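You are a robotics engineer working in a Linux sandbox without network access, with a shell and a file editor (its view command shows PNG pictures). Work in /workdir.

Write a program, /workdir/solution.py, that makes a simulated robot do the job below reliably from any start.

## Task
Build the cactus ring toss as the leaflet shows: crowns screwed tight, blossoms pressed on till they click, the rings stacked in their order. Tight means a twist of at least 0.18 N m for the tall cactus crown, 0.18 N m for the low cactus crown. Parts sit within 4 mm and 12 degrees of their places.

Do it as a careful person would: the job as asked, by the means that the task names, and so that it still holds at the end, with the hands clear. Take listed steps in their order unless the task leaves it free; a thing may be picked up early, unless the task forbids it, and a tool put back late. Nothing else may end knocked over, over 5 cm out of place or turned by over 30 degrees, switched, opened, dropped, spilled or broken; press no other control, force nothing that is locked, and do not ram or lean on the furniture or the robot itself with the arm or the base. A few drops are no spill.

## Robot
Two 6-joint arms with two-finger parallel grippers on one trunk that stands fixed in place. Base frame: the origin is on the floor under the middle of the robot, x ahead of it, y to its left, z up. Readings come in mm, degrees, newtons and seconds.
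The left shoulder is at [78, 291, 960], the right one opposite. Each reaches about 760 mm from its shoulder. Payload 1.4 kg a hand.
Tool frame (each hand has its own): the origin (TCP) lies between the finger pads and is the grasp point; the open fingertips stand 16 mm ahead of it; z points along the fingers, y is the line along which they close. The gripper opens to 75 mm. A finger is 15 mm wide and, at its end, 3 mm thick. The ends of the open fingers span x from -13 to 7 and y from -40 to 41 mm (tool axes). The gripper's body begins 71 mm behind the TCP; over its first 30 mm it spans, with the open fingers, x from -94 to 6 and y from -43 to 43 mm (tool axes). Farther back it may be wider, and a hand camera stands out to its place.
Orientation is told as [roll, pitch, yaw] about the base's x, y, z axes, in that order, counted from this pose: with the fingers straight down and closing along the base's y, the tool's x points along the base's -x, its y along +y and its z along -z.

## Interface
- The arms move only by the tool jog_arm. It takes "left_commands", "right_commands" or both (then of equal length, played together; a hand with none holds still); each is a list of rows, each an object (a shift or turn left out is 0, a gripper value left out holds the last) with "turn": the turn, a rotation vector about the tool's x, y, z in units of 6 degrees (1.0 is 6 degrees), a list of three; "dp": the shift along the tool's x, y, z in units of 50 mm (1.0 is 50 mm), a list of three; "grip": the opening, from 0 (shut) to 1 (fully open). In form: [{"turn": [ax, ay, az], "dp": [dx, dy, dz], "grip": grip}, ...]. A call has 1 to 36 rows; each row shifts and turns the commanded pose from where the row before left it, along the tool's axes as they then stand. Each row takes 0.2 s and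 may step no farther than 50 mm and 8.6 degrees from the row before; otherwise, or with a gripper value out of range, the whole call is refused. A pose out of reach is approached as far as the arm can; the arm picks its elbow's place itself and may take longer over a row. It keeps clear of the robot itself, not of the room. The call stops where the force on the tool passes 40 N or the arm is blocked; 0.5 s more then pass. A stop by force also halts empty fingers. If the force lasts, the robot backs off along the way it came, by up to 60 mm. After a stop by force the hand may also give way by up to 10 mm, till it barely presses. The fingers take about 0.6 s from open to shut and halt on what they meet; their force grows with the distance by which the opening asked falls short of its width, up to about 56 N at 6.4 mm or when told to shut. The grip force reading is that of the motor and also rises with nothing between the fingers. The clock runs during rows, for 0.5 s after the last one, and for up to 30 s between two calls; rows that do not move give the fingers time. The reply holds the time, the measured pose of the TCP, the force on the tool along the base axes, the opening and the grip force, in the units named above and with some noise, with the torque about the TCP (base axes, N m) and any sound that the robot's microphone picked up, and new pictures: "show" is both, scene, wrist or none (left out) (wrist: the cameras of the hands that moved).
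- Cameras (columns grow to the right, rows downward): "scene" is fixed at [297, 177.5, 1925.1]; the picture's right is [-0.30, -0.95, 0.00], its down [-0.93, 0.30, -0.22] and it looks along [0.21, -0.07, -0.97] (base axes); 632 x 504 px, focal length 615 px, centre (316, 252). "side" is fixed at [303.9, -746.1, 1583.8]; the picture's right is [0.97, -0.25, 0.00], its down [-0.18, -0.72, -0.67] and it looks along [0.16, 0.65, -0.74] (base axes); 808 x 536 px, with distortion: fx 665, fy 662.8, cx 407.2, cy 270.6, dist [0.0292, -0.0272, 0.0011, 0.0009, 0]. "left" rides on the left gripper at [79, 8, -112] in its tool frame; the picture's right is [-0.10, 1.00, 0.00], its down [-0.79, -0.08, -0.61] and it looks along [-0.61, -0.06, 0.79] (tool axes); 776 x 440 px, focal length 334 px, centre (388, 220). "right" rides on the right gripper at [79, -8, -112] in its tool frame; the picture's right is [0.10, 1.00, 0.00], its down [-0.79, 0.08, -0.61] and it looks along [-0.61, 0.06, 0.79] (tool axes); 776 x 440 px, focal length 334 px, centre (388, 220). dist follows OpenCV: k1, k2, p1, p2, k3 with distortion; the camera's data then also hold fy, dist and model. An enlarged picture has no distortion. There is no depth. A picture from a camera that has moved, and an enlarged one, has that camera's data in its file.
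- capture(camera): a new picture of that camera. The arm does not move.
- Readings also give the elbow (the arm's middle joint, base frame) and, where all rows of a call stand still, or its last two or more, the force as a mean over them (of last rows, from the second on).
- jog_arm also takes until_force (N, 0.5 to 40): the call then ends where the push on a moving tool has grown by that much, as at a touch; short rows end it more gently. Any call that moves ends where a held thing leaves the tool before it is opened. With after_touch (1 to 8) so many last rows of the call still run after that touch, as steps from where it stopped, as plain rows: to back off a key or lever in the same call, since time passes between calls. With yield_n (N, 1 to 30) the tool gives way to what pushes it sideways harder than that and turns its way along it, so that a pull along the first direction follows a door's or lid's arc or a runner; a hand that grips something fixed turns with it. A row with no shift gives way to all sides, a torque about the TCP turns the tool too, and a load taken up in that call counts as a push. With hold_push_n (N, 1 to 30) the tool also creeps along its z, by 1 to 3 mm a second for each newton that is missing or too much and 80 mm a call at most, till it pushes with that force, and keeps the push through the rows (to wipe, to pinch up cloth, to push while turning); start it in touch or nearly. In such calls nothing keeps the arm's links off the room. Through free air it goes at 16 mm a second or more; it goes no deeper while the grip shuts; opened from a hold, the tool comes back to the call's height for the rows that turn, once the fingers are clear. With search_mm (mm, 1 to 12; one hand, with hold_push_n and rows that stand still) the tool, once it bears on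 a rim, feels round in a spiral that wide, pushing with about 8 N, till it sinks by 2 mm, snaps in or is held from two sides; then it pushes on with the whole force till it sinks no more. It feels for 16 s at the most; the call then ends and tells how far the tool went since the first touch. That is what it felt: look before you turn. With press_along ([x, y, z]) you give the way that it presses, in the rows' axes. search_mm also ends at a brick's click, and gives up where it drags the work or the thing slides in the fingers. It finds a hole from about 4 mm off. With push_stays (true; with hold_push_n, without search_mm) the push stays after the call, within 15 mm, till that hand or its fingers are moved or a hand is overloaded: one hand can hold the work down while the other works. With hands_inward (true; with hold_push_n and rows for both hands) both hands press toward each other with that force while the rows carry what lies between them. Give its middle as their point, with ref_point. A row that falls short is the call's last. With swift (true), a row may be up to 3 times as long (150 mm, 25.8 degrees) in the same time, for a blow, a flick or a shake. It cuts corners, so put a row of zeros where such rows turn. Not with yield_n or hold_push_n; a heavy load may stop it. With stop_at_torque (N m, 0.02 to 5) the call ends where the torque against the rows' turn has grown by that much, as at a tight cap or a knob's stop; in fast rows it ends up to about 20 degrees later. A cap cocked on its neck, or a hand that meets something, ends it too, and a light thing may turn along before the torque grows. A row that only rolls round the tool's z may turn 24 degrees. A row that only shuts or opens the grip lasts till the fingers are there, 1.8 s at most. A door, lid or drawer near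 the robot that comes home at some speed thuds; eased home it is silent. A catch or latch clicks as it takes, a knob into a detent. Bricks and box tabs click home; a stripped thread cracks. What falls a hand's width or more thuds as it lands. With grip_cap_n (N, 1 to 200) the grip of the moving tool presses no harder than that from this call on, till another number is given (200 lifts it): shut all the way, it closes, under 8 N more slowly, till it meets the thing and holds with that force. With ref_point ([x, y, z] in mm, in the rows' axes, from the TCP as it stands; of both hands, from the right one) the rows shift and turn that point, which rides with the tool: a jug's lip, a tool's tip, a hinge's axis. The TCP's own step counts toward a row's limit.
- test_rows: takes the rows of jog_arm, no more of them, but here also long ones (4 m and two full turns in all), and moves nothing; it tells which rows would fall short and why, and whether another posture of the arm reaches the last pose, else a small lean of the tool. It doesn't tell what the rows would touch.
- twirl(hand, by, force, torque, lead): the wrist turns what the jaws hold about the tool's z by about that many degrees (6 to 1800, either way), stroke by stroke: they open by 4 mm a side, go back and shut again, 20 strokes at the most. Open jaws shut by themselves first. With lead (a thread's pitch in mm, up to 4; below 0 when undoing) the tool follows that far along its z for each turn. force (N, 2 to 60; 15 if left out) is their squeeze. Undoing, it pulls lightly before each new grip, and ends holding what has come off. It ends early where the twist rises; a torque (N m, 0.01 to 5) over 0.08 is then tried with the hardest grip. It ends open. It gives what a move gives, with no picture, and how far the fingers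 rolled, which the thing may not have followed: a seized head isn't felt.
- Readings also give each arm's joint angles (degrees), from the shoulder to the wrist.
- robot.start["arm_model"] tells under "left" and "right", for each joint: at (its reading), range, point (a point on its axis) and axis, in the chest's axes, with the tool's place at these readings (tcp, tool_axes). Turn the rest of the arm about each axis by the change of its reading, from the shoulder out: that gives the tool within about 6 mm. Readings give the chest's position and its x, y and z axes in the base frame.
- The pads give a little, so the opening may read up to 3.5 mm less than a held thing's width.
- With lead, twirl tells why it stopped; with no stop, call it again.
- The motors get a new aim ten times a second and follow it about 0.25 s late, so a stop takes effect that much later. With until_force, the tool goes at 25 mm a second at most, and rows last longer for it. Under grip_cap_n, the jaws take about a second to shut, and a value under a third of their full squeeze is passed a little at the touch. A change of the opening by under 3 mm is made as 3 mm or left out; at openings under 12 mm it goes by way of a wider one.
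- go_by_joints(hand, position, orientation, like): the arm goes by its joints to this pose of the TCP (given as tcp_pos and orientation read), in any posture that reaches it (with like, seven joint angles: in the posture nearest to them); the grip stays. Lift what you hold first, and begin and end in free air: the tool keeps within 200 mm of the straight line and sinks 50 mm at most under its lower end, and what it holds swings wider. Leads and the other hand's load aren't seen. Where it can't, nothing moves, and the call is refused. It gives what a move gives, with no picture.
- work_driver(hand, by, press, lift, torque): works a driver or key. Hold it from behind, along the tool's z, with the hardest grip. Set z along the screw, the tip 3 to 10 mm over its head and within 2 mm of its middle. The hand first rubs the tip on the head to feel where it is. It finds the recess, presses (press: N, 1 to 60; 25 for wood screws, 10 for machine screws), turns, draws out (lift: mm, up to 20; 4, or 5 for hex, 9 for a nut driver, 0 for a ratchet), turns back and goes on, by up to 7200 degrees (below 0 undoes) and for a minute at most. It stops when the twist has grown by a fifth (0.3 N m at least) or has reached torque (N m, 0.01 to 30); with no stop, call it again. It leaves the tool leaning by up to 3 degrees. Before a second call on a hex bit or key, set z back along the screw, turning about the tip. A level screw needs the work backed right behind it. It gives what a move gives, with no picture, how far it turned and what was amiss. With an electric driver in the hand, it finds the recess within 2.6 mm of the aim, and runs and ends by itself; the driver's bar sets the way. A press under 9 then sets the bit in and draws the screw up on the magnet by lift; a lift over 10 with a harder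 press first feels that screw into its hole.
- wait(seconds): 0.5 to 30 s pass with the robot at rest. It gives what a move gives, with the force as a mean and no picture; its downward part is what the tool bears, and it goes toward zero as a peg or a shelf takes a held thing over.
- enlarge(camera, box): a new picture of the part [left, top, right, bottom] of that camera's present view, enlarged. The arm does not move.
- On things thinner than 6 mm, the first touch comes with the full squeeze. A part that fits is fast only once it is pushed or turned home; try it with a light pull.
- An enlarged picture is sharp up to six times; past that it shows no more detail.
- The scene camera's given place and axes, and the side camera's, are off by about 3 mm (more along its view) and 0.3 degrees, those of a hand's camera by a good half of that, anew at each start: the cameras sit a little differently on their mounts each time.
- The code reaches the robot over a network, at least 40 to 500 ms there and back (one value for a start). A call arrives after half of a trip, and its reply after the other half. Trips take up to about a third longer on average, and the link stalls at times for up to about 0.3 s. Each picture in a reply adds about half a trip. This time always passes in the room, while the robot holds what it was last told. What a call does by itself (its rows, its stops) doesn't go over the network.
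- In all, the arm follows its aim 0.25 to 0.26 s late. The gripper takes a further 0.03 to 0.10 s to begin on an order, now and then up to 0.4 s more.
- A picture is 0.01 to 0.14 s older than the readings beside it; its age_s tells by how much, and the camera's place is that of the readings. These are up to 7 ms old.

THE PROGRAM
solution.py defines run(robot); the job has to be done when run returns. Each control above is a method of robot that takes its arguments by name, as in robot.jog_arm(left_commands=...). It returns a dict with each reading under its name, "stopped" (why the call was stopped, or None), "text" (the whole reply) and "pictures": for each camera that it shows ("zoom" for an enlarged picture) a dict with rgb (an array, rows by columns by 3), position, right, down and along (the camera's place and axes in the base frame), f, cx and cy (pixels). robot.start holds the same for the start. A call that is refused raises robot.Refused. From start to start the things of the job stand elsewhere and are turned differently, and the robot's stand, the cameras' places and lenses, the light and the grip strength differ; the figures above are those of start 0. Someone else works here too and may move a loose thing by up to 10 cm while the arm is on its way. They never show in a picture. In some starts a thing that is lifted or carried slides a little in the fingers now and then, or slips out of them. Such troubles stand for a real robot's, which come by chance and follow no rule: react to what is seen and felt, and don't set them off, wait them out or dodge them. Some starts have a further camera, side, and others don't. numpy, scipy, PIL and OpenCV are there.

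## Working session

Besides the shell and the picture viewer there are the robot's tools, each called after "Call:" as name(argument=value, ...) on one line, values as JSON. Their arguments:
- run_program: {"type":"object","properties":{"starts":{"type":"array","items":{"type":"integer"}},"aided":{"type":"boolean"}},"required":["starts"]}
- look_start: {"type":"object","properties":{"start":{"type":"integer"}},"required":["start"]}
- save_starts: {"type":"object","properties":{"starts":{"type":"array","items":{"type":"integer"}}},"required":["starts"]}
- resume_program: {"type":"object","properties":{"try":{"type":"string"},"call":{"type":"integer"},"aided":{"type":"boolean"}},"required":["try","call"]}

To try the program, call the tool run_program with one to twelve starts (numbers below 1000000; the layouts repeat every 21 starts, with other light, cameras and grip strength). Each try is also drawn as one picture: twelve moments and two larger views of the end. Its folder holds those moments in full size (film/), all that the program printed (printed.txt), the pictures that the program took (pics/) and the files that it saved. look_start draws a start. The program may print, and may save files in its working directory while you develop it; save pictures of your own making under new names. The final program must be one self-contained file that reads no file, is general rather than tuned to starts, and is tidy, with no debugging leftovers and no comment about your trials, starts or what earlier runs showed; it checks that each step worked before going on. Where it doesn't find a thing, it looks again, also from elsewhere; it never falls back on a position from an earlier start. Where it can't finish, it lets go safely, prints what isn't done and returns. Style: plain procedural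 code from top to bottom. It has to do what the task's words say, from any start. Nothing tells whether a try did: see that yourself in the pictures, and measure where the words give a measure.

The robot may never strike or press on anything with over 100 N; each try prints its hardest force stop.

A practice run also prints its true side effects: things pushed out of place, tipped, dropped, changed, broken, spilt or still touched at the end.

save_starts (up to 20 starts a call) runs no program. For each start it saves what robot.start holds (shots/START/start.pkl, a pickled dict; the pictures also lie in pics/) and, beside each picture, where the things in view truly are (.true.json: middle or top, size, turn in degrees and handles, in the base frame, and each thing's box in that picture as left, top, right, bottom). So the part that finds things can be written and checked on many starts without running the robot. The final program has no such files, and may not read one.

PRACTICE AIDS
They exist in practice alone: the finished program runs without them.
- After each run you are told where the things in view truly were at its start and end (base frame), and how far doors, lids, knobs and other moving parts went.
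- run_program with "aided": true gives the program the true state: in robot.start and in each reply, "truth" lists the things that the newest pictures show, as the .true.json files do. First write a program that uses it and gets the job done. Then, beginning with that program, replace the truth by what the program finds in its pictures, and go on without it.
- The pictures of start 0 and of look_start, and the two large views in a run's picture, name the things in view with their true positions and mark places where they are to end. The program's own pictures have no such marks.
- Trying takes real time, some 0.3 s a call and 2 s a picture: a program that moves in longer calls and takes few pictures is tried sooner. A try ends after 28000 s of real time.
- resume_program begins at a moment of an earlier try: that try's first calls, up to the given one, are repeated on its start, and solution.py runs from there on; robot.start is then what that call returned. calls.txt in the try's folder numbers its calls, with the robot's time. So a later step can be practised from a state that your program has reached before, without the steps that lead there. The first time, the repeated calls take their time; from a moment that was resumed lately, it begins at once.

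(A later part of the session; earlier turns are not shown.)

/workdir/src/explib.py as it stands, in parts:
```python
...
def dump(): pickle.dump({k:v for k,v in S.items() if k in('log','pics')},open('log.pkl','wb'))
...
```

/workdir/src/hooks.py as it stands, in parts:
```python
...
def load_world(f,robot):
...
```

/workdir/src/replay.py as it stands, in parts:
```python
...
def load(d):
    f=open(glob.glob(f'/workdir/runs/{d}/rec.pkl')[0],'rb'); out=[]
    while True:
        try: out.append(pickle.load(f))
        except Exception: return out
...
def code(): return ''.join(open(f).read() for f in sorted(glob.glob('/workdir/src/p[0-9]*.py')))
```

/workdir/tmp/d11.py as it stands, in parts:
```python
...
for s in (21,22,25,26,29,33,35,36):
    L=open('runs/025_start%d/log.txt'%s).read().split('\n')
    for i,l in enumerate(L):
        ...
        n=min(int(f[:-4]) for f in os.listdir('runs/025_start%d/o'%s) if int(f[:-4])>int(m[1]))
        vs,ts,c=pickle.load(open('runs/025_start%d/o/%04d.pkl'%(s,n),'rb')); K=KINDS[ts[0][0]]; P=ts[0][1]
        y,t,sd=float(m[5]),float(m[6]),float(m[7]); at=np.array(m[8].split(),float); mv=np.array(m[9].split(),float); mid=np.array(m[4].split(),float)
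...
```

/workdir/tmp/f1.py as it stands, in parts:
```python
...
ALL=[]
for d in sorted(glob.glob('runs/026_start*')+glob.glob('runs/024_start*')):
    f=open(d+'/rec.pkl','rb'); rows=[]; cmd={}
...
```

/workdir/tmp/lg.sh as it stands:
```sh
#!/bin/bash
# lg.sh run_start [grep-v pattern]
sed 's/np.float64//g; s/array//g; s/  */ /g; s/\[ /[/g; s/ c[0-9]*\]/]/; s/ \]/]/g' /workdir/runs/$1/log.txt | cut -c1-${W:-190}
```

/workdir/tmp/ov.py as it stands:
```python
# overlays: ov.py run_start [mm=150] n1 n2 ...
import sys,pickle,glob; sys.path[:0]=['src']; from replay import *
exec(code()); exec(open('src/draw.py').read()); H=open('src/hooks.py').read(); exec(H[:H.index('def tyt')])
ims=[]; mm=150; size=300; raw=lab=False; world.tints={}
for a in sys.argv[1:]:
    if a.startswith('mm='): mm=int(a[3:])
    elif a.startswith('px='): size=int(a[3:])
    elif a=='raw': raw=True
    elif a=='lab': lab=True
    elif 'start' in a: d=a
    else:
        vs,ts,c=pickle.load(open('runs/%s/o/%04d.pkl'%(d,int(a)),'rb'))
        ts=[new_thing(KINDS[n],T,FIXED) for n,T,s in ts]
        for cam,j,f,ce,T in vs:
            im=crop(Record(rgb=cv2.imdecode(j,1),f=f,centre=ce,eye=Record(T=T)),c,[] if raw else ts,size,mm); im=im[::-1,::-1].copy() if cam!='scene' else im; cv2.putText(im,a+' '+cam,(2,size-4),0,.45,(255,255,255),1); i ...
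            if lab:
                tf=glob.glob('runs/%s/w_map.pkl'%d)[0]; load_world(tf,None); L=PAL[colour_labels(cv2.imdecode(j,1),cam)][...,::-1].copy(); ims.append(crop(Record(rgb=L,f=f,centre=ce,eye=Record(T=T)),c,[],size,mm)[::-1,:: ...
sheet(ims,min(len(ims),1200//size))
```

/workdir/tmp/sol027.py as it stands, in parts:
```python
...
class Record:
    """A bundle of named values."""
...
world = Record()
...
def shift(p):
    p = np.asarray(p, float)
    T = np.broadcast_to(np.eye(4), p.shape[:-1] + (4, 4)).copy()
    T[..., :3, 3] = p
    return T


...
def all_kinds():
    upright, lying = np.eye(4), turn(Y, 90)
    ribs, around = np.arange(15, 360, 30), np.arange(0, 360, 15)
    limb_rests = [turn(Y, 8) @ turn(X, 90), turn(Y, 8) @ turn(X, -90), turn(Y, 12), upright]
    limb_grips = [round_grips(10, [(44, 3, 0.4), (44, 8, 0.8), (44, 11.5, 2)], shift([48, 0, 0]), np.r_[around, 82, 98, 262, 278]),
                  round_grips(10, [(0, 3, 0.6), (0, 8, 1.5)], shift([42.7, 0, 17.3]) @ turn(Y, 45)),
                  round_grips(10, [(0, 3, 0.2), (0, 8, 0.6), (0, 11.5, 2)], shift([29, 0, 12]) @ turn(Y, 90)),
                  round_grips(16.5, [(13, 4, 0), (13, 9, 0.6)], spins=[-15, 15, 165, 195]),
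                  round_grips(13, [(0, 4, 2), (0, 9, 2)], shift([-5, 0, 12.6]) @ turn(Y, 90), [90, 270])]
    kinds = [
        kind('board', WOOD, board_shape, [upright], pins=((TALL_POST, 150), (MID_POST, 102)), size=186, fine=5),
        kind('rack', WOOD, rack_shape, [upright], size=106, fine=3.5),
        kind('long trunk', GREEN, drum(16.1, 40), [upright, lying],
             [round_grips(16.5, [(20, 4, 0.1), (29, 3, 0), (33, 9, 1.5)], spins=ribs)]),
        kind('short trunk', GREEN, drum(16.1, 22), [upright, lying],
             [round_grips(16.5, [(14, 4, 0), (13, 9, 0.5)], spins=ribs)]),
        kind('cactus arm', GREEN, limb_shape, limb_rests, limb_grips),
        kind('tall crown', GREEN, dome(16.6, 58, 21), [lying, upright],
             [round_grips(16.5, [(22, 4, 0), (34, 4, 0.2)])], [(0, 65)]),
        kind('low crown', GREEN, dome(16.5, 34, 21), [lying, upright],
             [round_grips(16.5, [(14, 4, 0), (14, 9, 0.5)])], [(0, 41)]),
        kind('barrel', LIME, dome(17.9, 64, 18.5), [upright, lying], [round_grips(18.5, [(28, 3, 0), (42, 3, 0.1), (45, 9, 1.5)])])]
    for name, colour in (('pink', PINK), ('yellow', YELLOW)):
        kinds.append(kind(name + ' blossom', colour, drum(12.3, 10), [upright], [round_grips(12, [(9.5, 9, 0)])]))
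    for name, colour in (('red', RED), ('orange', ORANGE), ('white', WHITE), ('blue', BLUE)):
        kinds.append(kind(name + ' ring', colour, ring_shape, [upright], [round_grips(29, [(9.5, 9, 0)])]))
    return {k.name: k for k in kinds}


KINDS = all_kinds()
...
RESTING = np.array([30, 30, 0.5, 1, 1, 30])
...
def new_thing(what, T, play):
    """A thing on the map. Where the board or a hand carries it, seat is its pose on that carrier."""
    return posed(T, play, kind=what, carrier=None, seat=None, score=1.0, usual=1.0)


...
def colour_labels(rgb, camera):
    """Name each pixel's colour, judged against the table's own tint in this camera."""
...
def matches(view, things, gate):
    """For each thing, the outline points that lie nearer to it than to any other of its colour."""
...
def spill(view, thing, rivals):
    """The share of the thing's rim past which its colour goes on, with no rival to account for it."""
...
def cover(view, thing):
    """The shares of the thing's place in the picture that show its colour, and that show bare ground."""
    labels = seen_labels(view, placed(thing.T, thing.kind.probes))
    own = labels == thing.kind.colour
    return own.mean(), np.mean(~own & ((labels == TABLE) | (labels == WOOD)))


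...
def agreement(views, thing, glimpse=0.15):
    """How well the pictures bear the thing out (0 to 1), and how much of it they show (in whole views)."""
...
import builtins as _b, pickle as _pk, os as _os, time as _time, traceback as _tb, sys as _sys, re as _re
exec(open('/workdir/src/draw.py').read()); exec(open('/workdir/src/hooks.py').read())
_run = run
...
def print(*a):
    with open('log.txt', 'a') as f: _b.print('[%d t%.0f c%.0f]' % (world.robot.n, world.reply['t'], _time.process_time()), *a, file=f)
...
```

```bash
cd /workdir; W=175 tmp/lg.sh 027_start63 | awk -F'[][ ]' '$2>=160 && $2<=516' | grep -vE 'hole|lower to' | sed 's/cactus arm/arm/g; s/; the commanded pose.*//' | head -90
```

```text
[160 t332] survey 1 things 17 board (([644.9, 47.3]), (94.9)) [('yellow blossom', (0.7))]
[163 t332] take left arm [489.6 253.2 738.3] y1 t54 s1 -> stage [522. 2.6 729.5] y48 t44 s13 cost 14.0
[166 t346] fit eyes [-1.4 -0.2 2.3 0.1 0. 0.] arm 0.94
[170 t355] held 19.4
[173 t366] fit eyes [0.3 1. 1.1 0.1 -0.1 0.1] arm 0.97
[173 t366] sight slip [-0.6 0.9 -0.9 -0.7 -0.8 -0.] part-board [-32.7 124.9 47.3] up [-14.1 1.3] 
[181 t384] survey 2 things 17 board (([644.9, 47.3]), (94.9)) [('yellow blossom', (0.7))]
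[183 t384] take right arm [494.5 11.7 755.] y-3 t22 s7 -> stage [471.3 -253.7 729.5] y41 t20 s4 cost 9.2
[186 t399] fit eyes [0.5 1. 0.3 -0. 0.1 -0.] arm 0.80
[192 t411] held 32.5
[194 t417] fit eyes [-0.7 -0.6 -0.5 -0.1 0.1 0.1] arm 0.89
[194 t417] sight slip [-0.6 0.3 -3. -1.1 -6.3 -3.2] part-board [-286.1 201.2 51.2] up [-14.7 -13.5] 
[200 t430] survey 1 things 17 board (([644.9, 47.4]), (94.9)) [('yellow blossom', (0.7))]
[203 t430] take right arm [446. -263.4 755.2] y-31 t43 s14 -> GOAL [653.9 -57.7 789.6] y35 t42 s-0 cost 4.5
[206 t438] fit eyes [0.5 -1.6 -0.5 -0.1 -0.1 0.] arm 0.88
[213 t451] held 19.6
[217 t466] fit eyes [-0.4 1.6 -1.9 -0. -0. -0.] [1.3 -2. 0.3 -0.1 -0. -0.] arm 0.97
[217 t466] sight slip [-3. 2.1 -2.1 -2.7 -5.2 -4.6] part-board [-100.6 1.8 167.7] up [-4.4 -2.5] ['0.74', '0.95']
[217 t466] arm: a pose is out of reach
[217 t466] arm: a pose is out of reach
[220 t480] fit eyes [0.3 -0. -0.7 0.1 0.2 0.1] arm 0.97
[220 t480] sight slip [0.1 -0.1 -0.3 -0.4 -1.4 -1.3] part-board [-28.5 174.6 50.3] up [10.7 -16.] 
[227 t495] survey 2 things 17 board (([644.9, 47.3]), (94.9)) [('yellow blossom', (0.7))]
[229 t495] take right arm [486. -20.7 755.4] y32 t39 s18 -> GOAL [653.8 -57.8 789.6] y13 t48 s-0 cost 4.3
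[232 t505] fit eyes [0.3 0.1 0.7 0.1 0.1 0.1] arm 0.97
[237 t516] held 19.4
[241 t527] fit eyes [1.2 1.4 0.1 0.1 -0.1 -0.2] [0.7 -1.8 -0. -0.1 -0.1 0.1] arm 0.97
[241 t527] sight slip [2.2 -0.2 -0.5 0.7 1.4 -0.2] part-board [-103.5 3.6 163.8] up [1.4 0.7] ['0.85', '0.95']
[244 t530] fit eyes [1. 2.2 -0.6 0. -0.1 -0.1] [0.7 -2. 0.2 -0.1 -0.1 0.1] arm 0.98
[244 t530] sight slip [0.4 -0.2 -0.6 0.4 0.7 0.1] part-board [-104.4 3.6 150.] up [0.9 0.6] ['0.90', '0.95']
[257 t543] fit eyes [1.5 2.5 0.3 0.2 -0.1 -0.] [0.4 -2. 0.2 -0.1 -0.1 0.1] arm 0.97
[257 t543] sight slip [0.1 -0.1 -0.7 -0.1 0. 0.2] part-board [-105.8 0.7 128.5] up [-0.3 -0.5] ['0.89', '0.96']
[266 t553] fit eyes [0.5 1.5 -0.6 0.1 -0. -0.] [0.7 -2.1 0.2 -0. -0.2 0.1] board 0.97
[266 t553] on post arm [-0.2 0.7 1.6 2.6 -1. 0.8] 0.93
[266 t553] STEP 3 arm
[269 t569] survey 1 things 17 board (([644.8, 47.4]), (94.8)) [('yellow blossom', (0.7))]
[271 t569] drag left arm [794.2 344.3 739.] y8 t60 s19 at [14.5 -24.1 9.] by [-31. 48.8 0.] press 1.1
[274 t585] fit eyes [0.7 1.5 -0.9 0.1 -0. -0.] arm 0.93
[283 t603] looked for [763.3 393.1 738.7] [(([799.5, 460.5, 739.]), '0.98'), (([759.2, 394.9, 738.6]), '0.98')]
[285 t609] survey 1 things 17 board (([644.8, 47.5]), (94.8)) [('yellow blossom', (0.7))]
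[286 t609] drag left arm [759.2 394.9 738.6] y5 t57 s-0 at [30.8 -15.3 20.3] by [-109. 30.3 0.] press 0.7
[289 t627] fit eyes [0.7 0.7 -1. 0.1 -0. -0.1] arm 0.88
[300 t648] looked for [649.3 425.4 738.5] [(([799.5, 460.5, 739.]), '0.98'), (([654.3, 421.8, 738.7]), '0.98')]
[302 t654] survey 1 things 17 board (([644.8, 47.4]), (94.8)) [('yellow blossom', (0.7))]
[304 t654] take left arm [654.3 421.8 738.7] y-6 t36 s-1 -> stage [506.6 6. 741.2] y-102 t36 s-0 cost 18.9
[307 t664] fit eyes [-0.1 -0.1 -1.8 0. -0.2 0.1] arm 0.97
[314 t676] held 19.4
[316 t683] fit eyes [-1. 0.5 -0.2 -0.1 0. -0.] arm 0.97
[316 t683] sight slip [3.4 0.4 2.2 -0.1 -0.4 -0.4] part-board [-22.2 142.1 58.] up [-11.2 -56.2] 
[323 t700] survey 1 things 17 board (([644.8, 47.5]), (94.8)) [('yellow blossom', (0.7))]
[325 t700] take right arm [480. -20. 738.3] y72 t54 s-8 -> stage [439.4 -257. 729.6] y102 t45 s-12 cost 14.0
[329 t715] fit eyes [0.3 -0.4 1. 0.1 -0. 0.1] arm 0.93
[333 t724] held 19.4
[336 t737] fit eyes [0.3 0.7 1.5 0. -0. -0.] arm 0.81
[336 t737] sight slip [-1.1 -0.5 0.6 0.9 -0.3 0.7] part-board [-284.9 232.4 47.7] up [12.9 -7.2] 
[343 t749] survey 2 things 17 board (([644.8, 47.5]), (94.8)) [('yellow blossom', (0.7))]
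[344 t749] take right arm [479.9 -210.7 738.9] y57 t19 s0 -> stage [473.7 -56.7 741.2] y114 t18 s-0 cost 18.6
[347 t760] fit eyes [-0.4 -0.7 0.5 -0.1 0.1 -0.1] arm 0.96
[351 t770] held 19.6
[353 t775] fit eyes [-0.9 -1.1 -0.4 0. -0.1 0.] arm 0.98
[353 t775] sight slip [1.2 0.5 -1.3 0.5 1.5 -0.3] part-board [-91.2 179.7 61.3] up [-23.3 52.3] 
[360 t794] survey 1 things 17 board (([644.8, 47.5]), (94.8)) [('yellow blossom', (0.7))]
[362 t794] take left arm [480. -20. 738.3] y-61 t54 s7 -> stage [531.3 93.7 729.6] y-102 t42 s-14 cost 13.8
[366 t808] fit eyes [-1.1 0.1 1.4 0.1 0.2 -0.] arm 0.96
[371 t816] SAYS ['stopped in row 7 (left hand): the held thing left the tool
[371 t818] arm: stopped in row 7 (left hand): the held thing left the tool
[377 t829] survey 2 things 17 board (([644.8, 47.4]), (94.8)) [('yellow blossom', (0.7))]
[378 t829] take left arm [462.9 -12.4 738.9] y-36 t53 s-0 -> stage [531.3 93.7 729.6] y-96 t44 s-13 cost 13.6
[381 t842] fit eyes [-0.9 -0.3 1.9 -0.1 0.1 -0.] arm 0.95
[385 t851] held 19.0
[387 t858] fit eyes [-0.6 -1.3 2.2 -0.2 0. 0.] arm 0.82
[387 t858] sight slip [3. 0.2 0. 0.6 0.2 0.3] part-board [53.4 111.8 51.] up [-10.6 10.3] 
[394 t872] survey 2 things 17 board (([644.8, 47.5]), (94.8)) [('yellow blossom', (0.7)), ('arm', (0.79))]
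[395 t872] take left arm [505. 109.9 755.1] y11 t39 s-16 -> GOAL [643.6 62.4 789.6] y-40 t36 s-0 cost 5.0
[398 t880] fit eyes [0.5 -1.1 1.1 0.2 0.1 0.1] arm 0.72
[402 t889] held 19.4
[406 t903] fit eyes [1.5 -1.8 -0.7 0. -0. 0.1] [0.6 1.4 1. 0. -0.1 -0.] arm 0.92
[406 t903] sight slip [-3. -3.4 -1.1 1.3 -8.6 3.1] part-board [9.7 0.3 121.4] up [-6.9 5.2] ['0.89', '0.92']
[406 t903] arm: a pose is out of reach
[406 t903] arm: a pose is out of reach
[409 t916] fit eyes [0.8 -1. -0.7 -0.1 0. -0.] arm 0.96
[409 t916] sight slip [-1.1 -0.1 1.1 2.1 -4.3 3.5] part-board [-143.2 110.1 53.1] up [-0.5 17.8] 
[415 t932] survey 1 things 17 board (([644.8, 47.4]), (94.8)) [('yellow blossom', (0.7)), ('arm', (0.79))]
[417 t932] take left arm [540. -80. 755.2] y-31 t52 s-17 -> GOAL [643.5 62.3 789.6] y-40 t48 s-0 cost 4.4
[420 t943] fit eyes [-0.2 -1.7 0.6 -0. 0.1 0.1] arm 0.90
[426 t954] held 19.6
[427 t954] SAYS ['stopped in row 12 (left hand): the held thing left the tool
[427 t958] arm: stopped in row 12 (left hand): the held thing left the tool
[432 t967] survey 2 things 17 board (([644.8, 47.5]), (94.8)) [('yellow blossom', (0.7))]
[433 t967] take left arm [525.3 161.2 738.7] y-55 t17 s0 -> stage [483.1 170.8 741.2] y-18 t18 s0 cost 25.7
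```

```bash
cd /workdir; W=175 tmp/lg.sh 027_start69 | awk -F'[][ ]' '$2>=990' | head -40; python tmp/ov.py lab mm=160 027_start69 $(ls runs/027_start69/o | sed 's/.pkl//' | awk '$1>990 && $1<1010')
```

```text
[991 t2283] fit eyes [-0.7 2.8 -1. -0.1 0.1 -0.] [-0.3 -0.4 -0.2 -0.3 0. 0.2] board 0.56
[991 t2283] on post orange ring [0.9 -0.9 0.3 -0. 0.5 0.] 0.94
[991 t2283] STEP 13 white ring
[994 t2300] survey 1 things 17 board (([580.9, 65.7]), (-91.6)) [('white ring', (0.72)), ('short trunk', (0.76)), ('pink blossom', (0.62)), ('yellow blossom', (0.74))]
[995 t2300] take right white ring [403.8 -132.6 722.] y31 t30 s0 -> GOAL [577.1 -64.3 771.5] y43 t30 s0 cost 3.7
[998 t2310] fit eyes [-0.3 0.4 -0.1 -0.1 0. -0.] white ring 0.45
[1004 t2324] looked for [403.8 -132.6 722.] []
[1004 t2324] white ring: the white ring is not where it was
[1006 t2332] survey 1 things 16 board (([580.9, 65.7]), (-91.6)) [('short trunk', (0.76)), ('pink blossom', (0.62)), ('yellow blossom', (0.74))]
[1036 t2409] white ring: no white ring is to be seen
[1038 t2409] survey 2 things 16 board (([580.9, 65.7]), (-91.6)) [('short trunk', (0.76)), ('pink blossom', (0.62)), ('yellow blossom', (0.74))]
[1068 t2494] white ring: no white ring is to be seen
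[1071 t2494] survey 3 things 17 board (([580.8, 65.7]), (-91.6)) [('short trunk', (0.76)), ('pink blossom', (0.62)), ('yellow blossom', (0.74)), ('white ring', (0.7))]
[1071 t2494] take right white ring [403.8 -132.6 722.] y-0 t48 s0 -> GOAL [577.2 -64.3 771.5] y28 t48 s0 cost 4.0
[1074 t2512] fit eyes [1. 0.3 -0.5 -0.1 0. -0.2] white ring 0.41
[1080 t2527] looked for [403.9 -132.5 722.] []
[1080 t2527] white ring: the white ring is not where it was
[1084 t2534] survey 3 things 17 board (([580.8, 65.7]), (-91.6)) [('short trunk', (0.76)), ('pink blossom', (0.62)), ('yellow blossom', (0.74)), ('white ring', (0.71))]
[1084 t2534] take right white ring [403.8 -132.6 722.] y0 t36 s0 -> GOAL [577.1 -64.2 771.5] y28 t36 s0 cost 4.0
[1087 t2544] fit eyes [0.9 0.6 -0.6 -0.2 0.1 -0.1] white ring 0.40
[1093 t2558] looked for [403.9 -132.5 722.] []
[1093 t2558] white ring: the white ring is not where it was
[1096 t2566] survey 2 things 16 board (([580.9, 65.7]), (-91.6)) [('short trunk', (0.76)), ('pink blossom', (0.62)), ('yellow blossom', (0.74))]
[1096 t2566] END 0 1 2 3! 4 5 6 7 8 9 10 11 12 13FAIL!!!!! rss ['183768', '163340']
```

View /workdir/tmp/a.png

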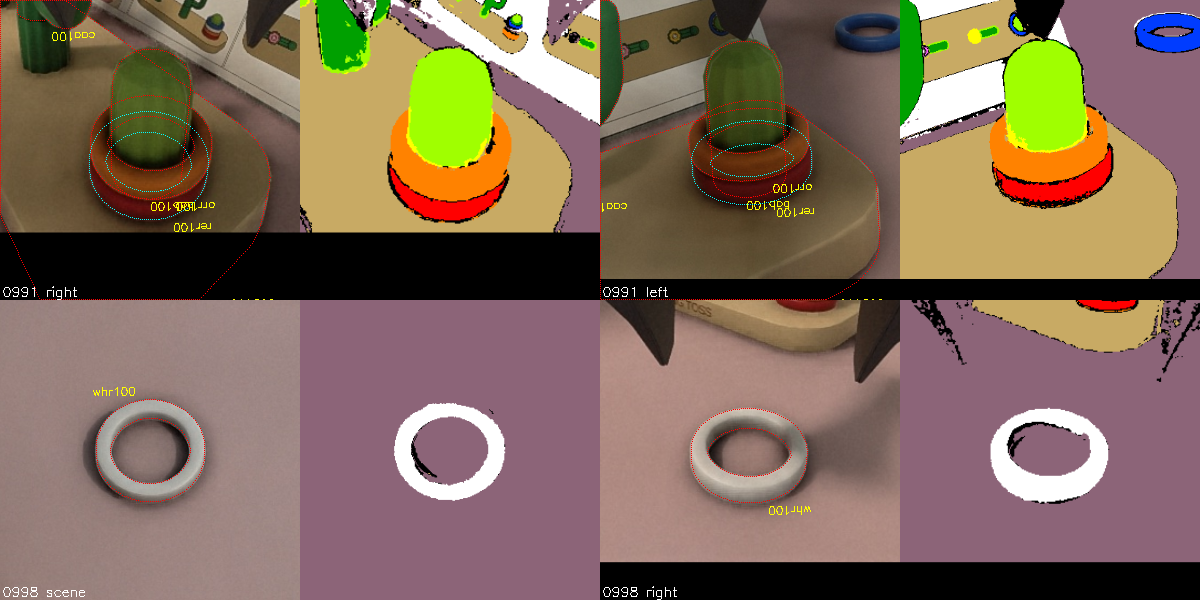

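```bash
cd /workdir; for d in runs/027_start* runs/024_start*; do echo -n "${d#runs/}: "; grep -oE "white ring [01]\.[0-9]+|white ring', np.float64\([0-9.]+|on post white ring.*" $d/log.txt | grep -oE '[0-9]\.[0-9]+$' | uniq | tr '\n' ' '; echo; done; cat > tmp/w1.py <<'EOF'
import sys,pickle,glob; sys.path[:0]=['src']; from replay import *
exec(code()); H=open('src/hooks.py').read(); exec(H[:H.index('def tyt')])
import re
np.set_printoptions(precision=2,suppress=True,linewidth=200)
CASES=[]
for d in sorted(glob.glob('runs/027_start*')+glob.glob('runs/024_start*')):
    ns=[int(m.group(1)) for m in re.finditer(r'\[(\d+) [^\n]*fit eyes[^\n]*white ring',open(d+'/log.txt').read())]
    if not ns: continue
    load_world(d+'/w_13.pkl',None); tints=world.tints
    vs,ts,c=pickle.load(open(d+'/o/%04d.pkl'%ns[0],'rb'))
    for cam,j,f,ce,T in vs[:1]+vs[-1:]:
        CASES.append((d[5:],cam,cv2.imdecode(j,1),f,ce,T,ts[0][1],{k:list(v) for k,v in tints.items()},world.table))
pickle.dump(CASES,open('tmp/white.pkl','wb'))
EOF
timeout 300 python tmp/w1.py; cat > tmp/w2.py <<'EOF'
import sys,pickle,glob; sys.path[:0]=['src']; from replay import *
exec(code())
np.set_printoptions(precision=2,suppress=True,linewidth=200)
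world.things=[]; ims=[]
for d,cam,rgb,f,ce,T,P,tints,table in pickle.load(open('tmp/white.pkl','rb')):
    world.tints=tints; world.table=table
    v=Record(camera=cam,eye=Record(T=T),rgb=rgb,labels=colour_labels(rgb,cam),outlines={},f=f,centre=ce); t=new_thing(KINDS['white ring'],P,RESTING)
    own,bare=cover(v,t); m=matches(v,[t],8)
    sc=agreement([v],t)[0]; u=new_thing(t.kind,shift([9,0,0])@P,RESTING)
    print(d,cam,'tint %.2f'%np.median(tints[cam],0)[0],'score %.2f own %.2f bare %.2f spill %.2f'%(sc,own,bare,spill(v,t,[])),np.percentile(m[0].miss,[10,30,50,70,90]) if m else '','off %.2f'%agreement([v],u)[0])
EOF
python tmp/w2.py
```

```text
027_start63: 0.94 0.81 0.22 0.32 0.48 0.86 
027_start64: 0.94 0.38 0.45 0.55 0.82 
027_start67: 0.99 0.44 0.47 0.48 0.85 
027_start68: 0.95 0.44 0.53 0.44 0.91 
027_start69: 0.71 0.78 0.71 0.72 0.45 0.7 0.41 0.71 0.40 
027_start71: 0.87 0.49 0.47 0.41 0.83 
027_start72: 0.96 0.28 0.37 0.49 0.84 
027_start74: 0.95 0.25 0.32 0.49 0.52 
027_start76: 0.98 0.59 0.69 0.68 0.81 
027_start79: 0.76 0.79 0.91 0.56 0.64 0.75 0.77 
027_start81: 0.94 0.53 0.62 0.73 0.88 
027_start82: 0.79 0.77 0.74 0.53 0.68 0.61 0.80 
024_start10: 0.76 0.89 0.55 0.43 0.72 0.86 
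024_start23: 0.98 0.42 0.43 0.55 0.80 
024_start28: 
024_start3: 
024_start33: 0.94 0.45 0.60 0.68 0.93 
024_start35: 0.98 0.39 0.77 0.98 0.44 0.57 0.64 0.79 
024_start10 scene tint 0.22 score 0.79 own 0.98 bare 0.02 spill 0.00 [-1.97 -0.12 -0.    0.14  0.36] off 0.04
024_start10 right tint 0.16 score 0.99 own 0.99 bare 0.00 spill 0.00 [0.   0.09 0.16 0.22 0.31] off 0.06
024_start23 scene tint 0.13 score 0.99 own 1.00 bare 0.00 spill 0.00 [0.07 0.16 0.21 0.27 0.42] off 0.03
024_start23 right tint 0.17 score 0.96 own 0.93 bare 0.00 spill 0.00 [-2.64 -0.03  0.07  0.15  0.27] off 0.11
024_start33 scene tint 0.14 score 0.93 own 1.00 bare 0.00 spill 0.00 [-0.63 -0.12 -0.04  0.08  0.18] off 0.03
024_start33 right tint 0.17 score 0.89 own 0.96 bare 0.02 spill 0.00 [-1.57 -0.17 -0.02  0.07  0.28] off 0.04
024_start35 scene tint 0.18 score 0.98 own 1.00 bare 0.00 spill 0.00 [-0.02  0.09  0.17  0.22  0.36] off 0.03
024_start35 right tint 0.19 score 0.95 own 1.00 bare 0.00 spill 0.00 [-0.32 -0.05  0.1   0.15  0.24] off 0.05
027_start63 scene tint 0.16 score 0.90 own 0.99 bare 0.01 spill 0.00 [-0.53  0.06  0.16  0.28  0.54] off 0.04
027_start63 right tint 0.17 score 0.96 own 0.99 bare 0.00 spill 0.00 [-0.05  0.06  0.11  0.17  0.31] off 0.05
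027_start64 scene tint 0.12 score 0.98 own 1.00 bare 0.00 spill 0.00 [-0.21  0.01  0.09  0.15  0.24] off 0.04
027_start64 right tint 0.14 score 0.87 own 0.90 bare 0.04 spill 0.00 [-2.75 -0.2  -0.04  0.07  0.21] off 0.10
027_start67 scene tint 0.17 score 0.99 own 1.00 bare 0.00 spill 0.00 [0.05 0.16 0.25 0.31 0.36] off 0.03
027_start67 right tint 0.18 score 0.97 own 0.89 bare 0.00 spill 0.00 [-3.13 -0.12  0.    0.08  0.15] off 0.13
027_start68 scene tint 0.19 score 0.99 own 1.00 bare 0.00 spill 0.00 [-0.22 -0.02  0.1   0.19  0.29] off 0.03
027_start68 right tint 0.13 score 0.86 own 0.95 bare 0.03 spill 0.00 [-1.6  -0.28 -0.11 -0.01  0.13] off 0.09
027_start69 scene tint 0.16 score 0.71 own 0.95 bare 0.04 spill 0.00 [-2.37 -0.62 -0.16 -0.02  0.17] off 0.03
027_start69 right tint 0.12 score 0.00 own 0.01 bare 0.99 spill 0.00  off 0.00
027_start71 scene tint 0.17 score 0.84 own 0.98 bare 0.02 spill 0.00 [-1.57 -0.12 -0.    0.13  0.24] off 0.04
027_start71 right tint 0.18 score 0.91 own 0.97 bare 0.02 spill 0.00 [-1.14 -0.22 -0.    0.07  0.17] off 0.09
027_start72 scene tint 0.16 score 0.98 own 1.00 bare 0.00 spill 0.00 [-0.23  0.06  0.14  0.2   0.31] off 0.04
027_start72 right tint 0.20 score 0.94 own 0.95 bare 0.00 spill 0.00 [-1.78 -0.27 -0.03  0.08  0.19] off 0.11
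027_start74 scene tint 0.14 score 0.94 own 1.00 bare 0.00 spill 0.00 [-0.62  0.    0.07  0.16  0.28] off 0.04
027_start74 right tint 0.14 score 0.91 own 0.96 bare 0.00 spill 0.00 [-1.33 -0.41 -0.12 -0.03  0.11] off 0.06
027_start76 scene tint 0.23 score 0.99 own 1.00 bare 0.00 spill 0.00 [0.03 0.14 0.18 0.28 0.42] off 0.04
027_start76 right tint 0.20 score 0.96 own 0.95 bare 0.00 spill 0.00 [-0.75 -0.15  0.02  0.16  0.25] off 0.09
027_start79 scene tint 0.17 score 0.84 own 0.97 bare 0.03 spill 0.00 [-1.74  0.02  0.13  0.22  0.37] off 0.03
027_start79 right tint 0.17 score 0.99 own 1.00 bare 0.00 spill 0.00 [-0.11  0.05  0.16  0.23  0.32] off 0.04
027_start81 scene tint 0.11 score 0.88 own 1.00 bare 0.00 spill 0.00 [-1.27 -0.12  0.08  0.21  0.62] off 0.03
027_start81 right tint 0.14 score 0.99 own 1.00 bare 0.00 spill 0.00 [-0.03  0.05  0.13  0.19  0.29] off 0.04
027_start82 scene tint 0.19 score 0.80 own 0.97 bare 0.03 spill 0.00 [-1.93 -0.16 -0.01  0.14  0.27] off 0.03
027_start82 right tint 0.22 score 0.64 own 0.86 bare 0.13 spill 0.00 [-3.77 -0.39  0.04  0.17  0.26] off 0.04
```

```bash
cd /workdir; ls; wc src/*; cat build.sh; ls runs | tail -15
```

```text
__pycache__
build.sh
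exp
maps
pics
runs
shots
solution.py
src
start0
tmp
      0       0       0 src/__pycache__
     35     188    1783 src/dev.py
     46     128    2392 src/devlib.py
     23      87    1694 src/draw.py
     75     281    4465 src/explib.py
     84     375    5934 src/hooks.py
    305    1650   11842 src/p1_base.py
    436    2985   22638 src/p2_vision.py
    337    2233   16281 src/p3_arms.py
    300    1782   14797 src/p4_look.py
    304    2546   18882 src/p5_plan.py
    521    2772   22437 src/p6_work.py
     24      83    1081 src/replay.py
     12      68     548 src/t_back.py
      5      22     279 src/t_cal.py
     25     107    1027 src/t_drag.py
     16      30     331 src/t_part.py
     25     106     932 src/t_resume.py
   2573   15443  127343 total
#!/bin/bash
# usage: build.sh [tail.py]   (dev build with recorder);  build.sh final
cd /workdir
if [ "$1" = final ]; then cat src/p[0-9]*.py > solution.py; else cat src/p[0-9]*.py $1 src/dev.py > solution.py; fi
python -m py_compile solution.py && wc -l solution.py
026_start54
026_start56
026_start57
027_start63
027_start64
027_start67
027_start68
027_start69
027_start71
027_start72
027_start74
027_start76
027_start79
027_start81
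027_start82wc: src/__pycache__: Is a directory
```

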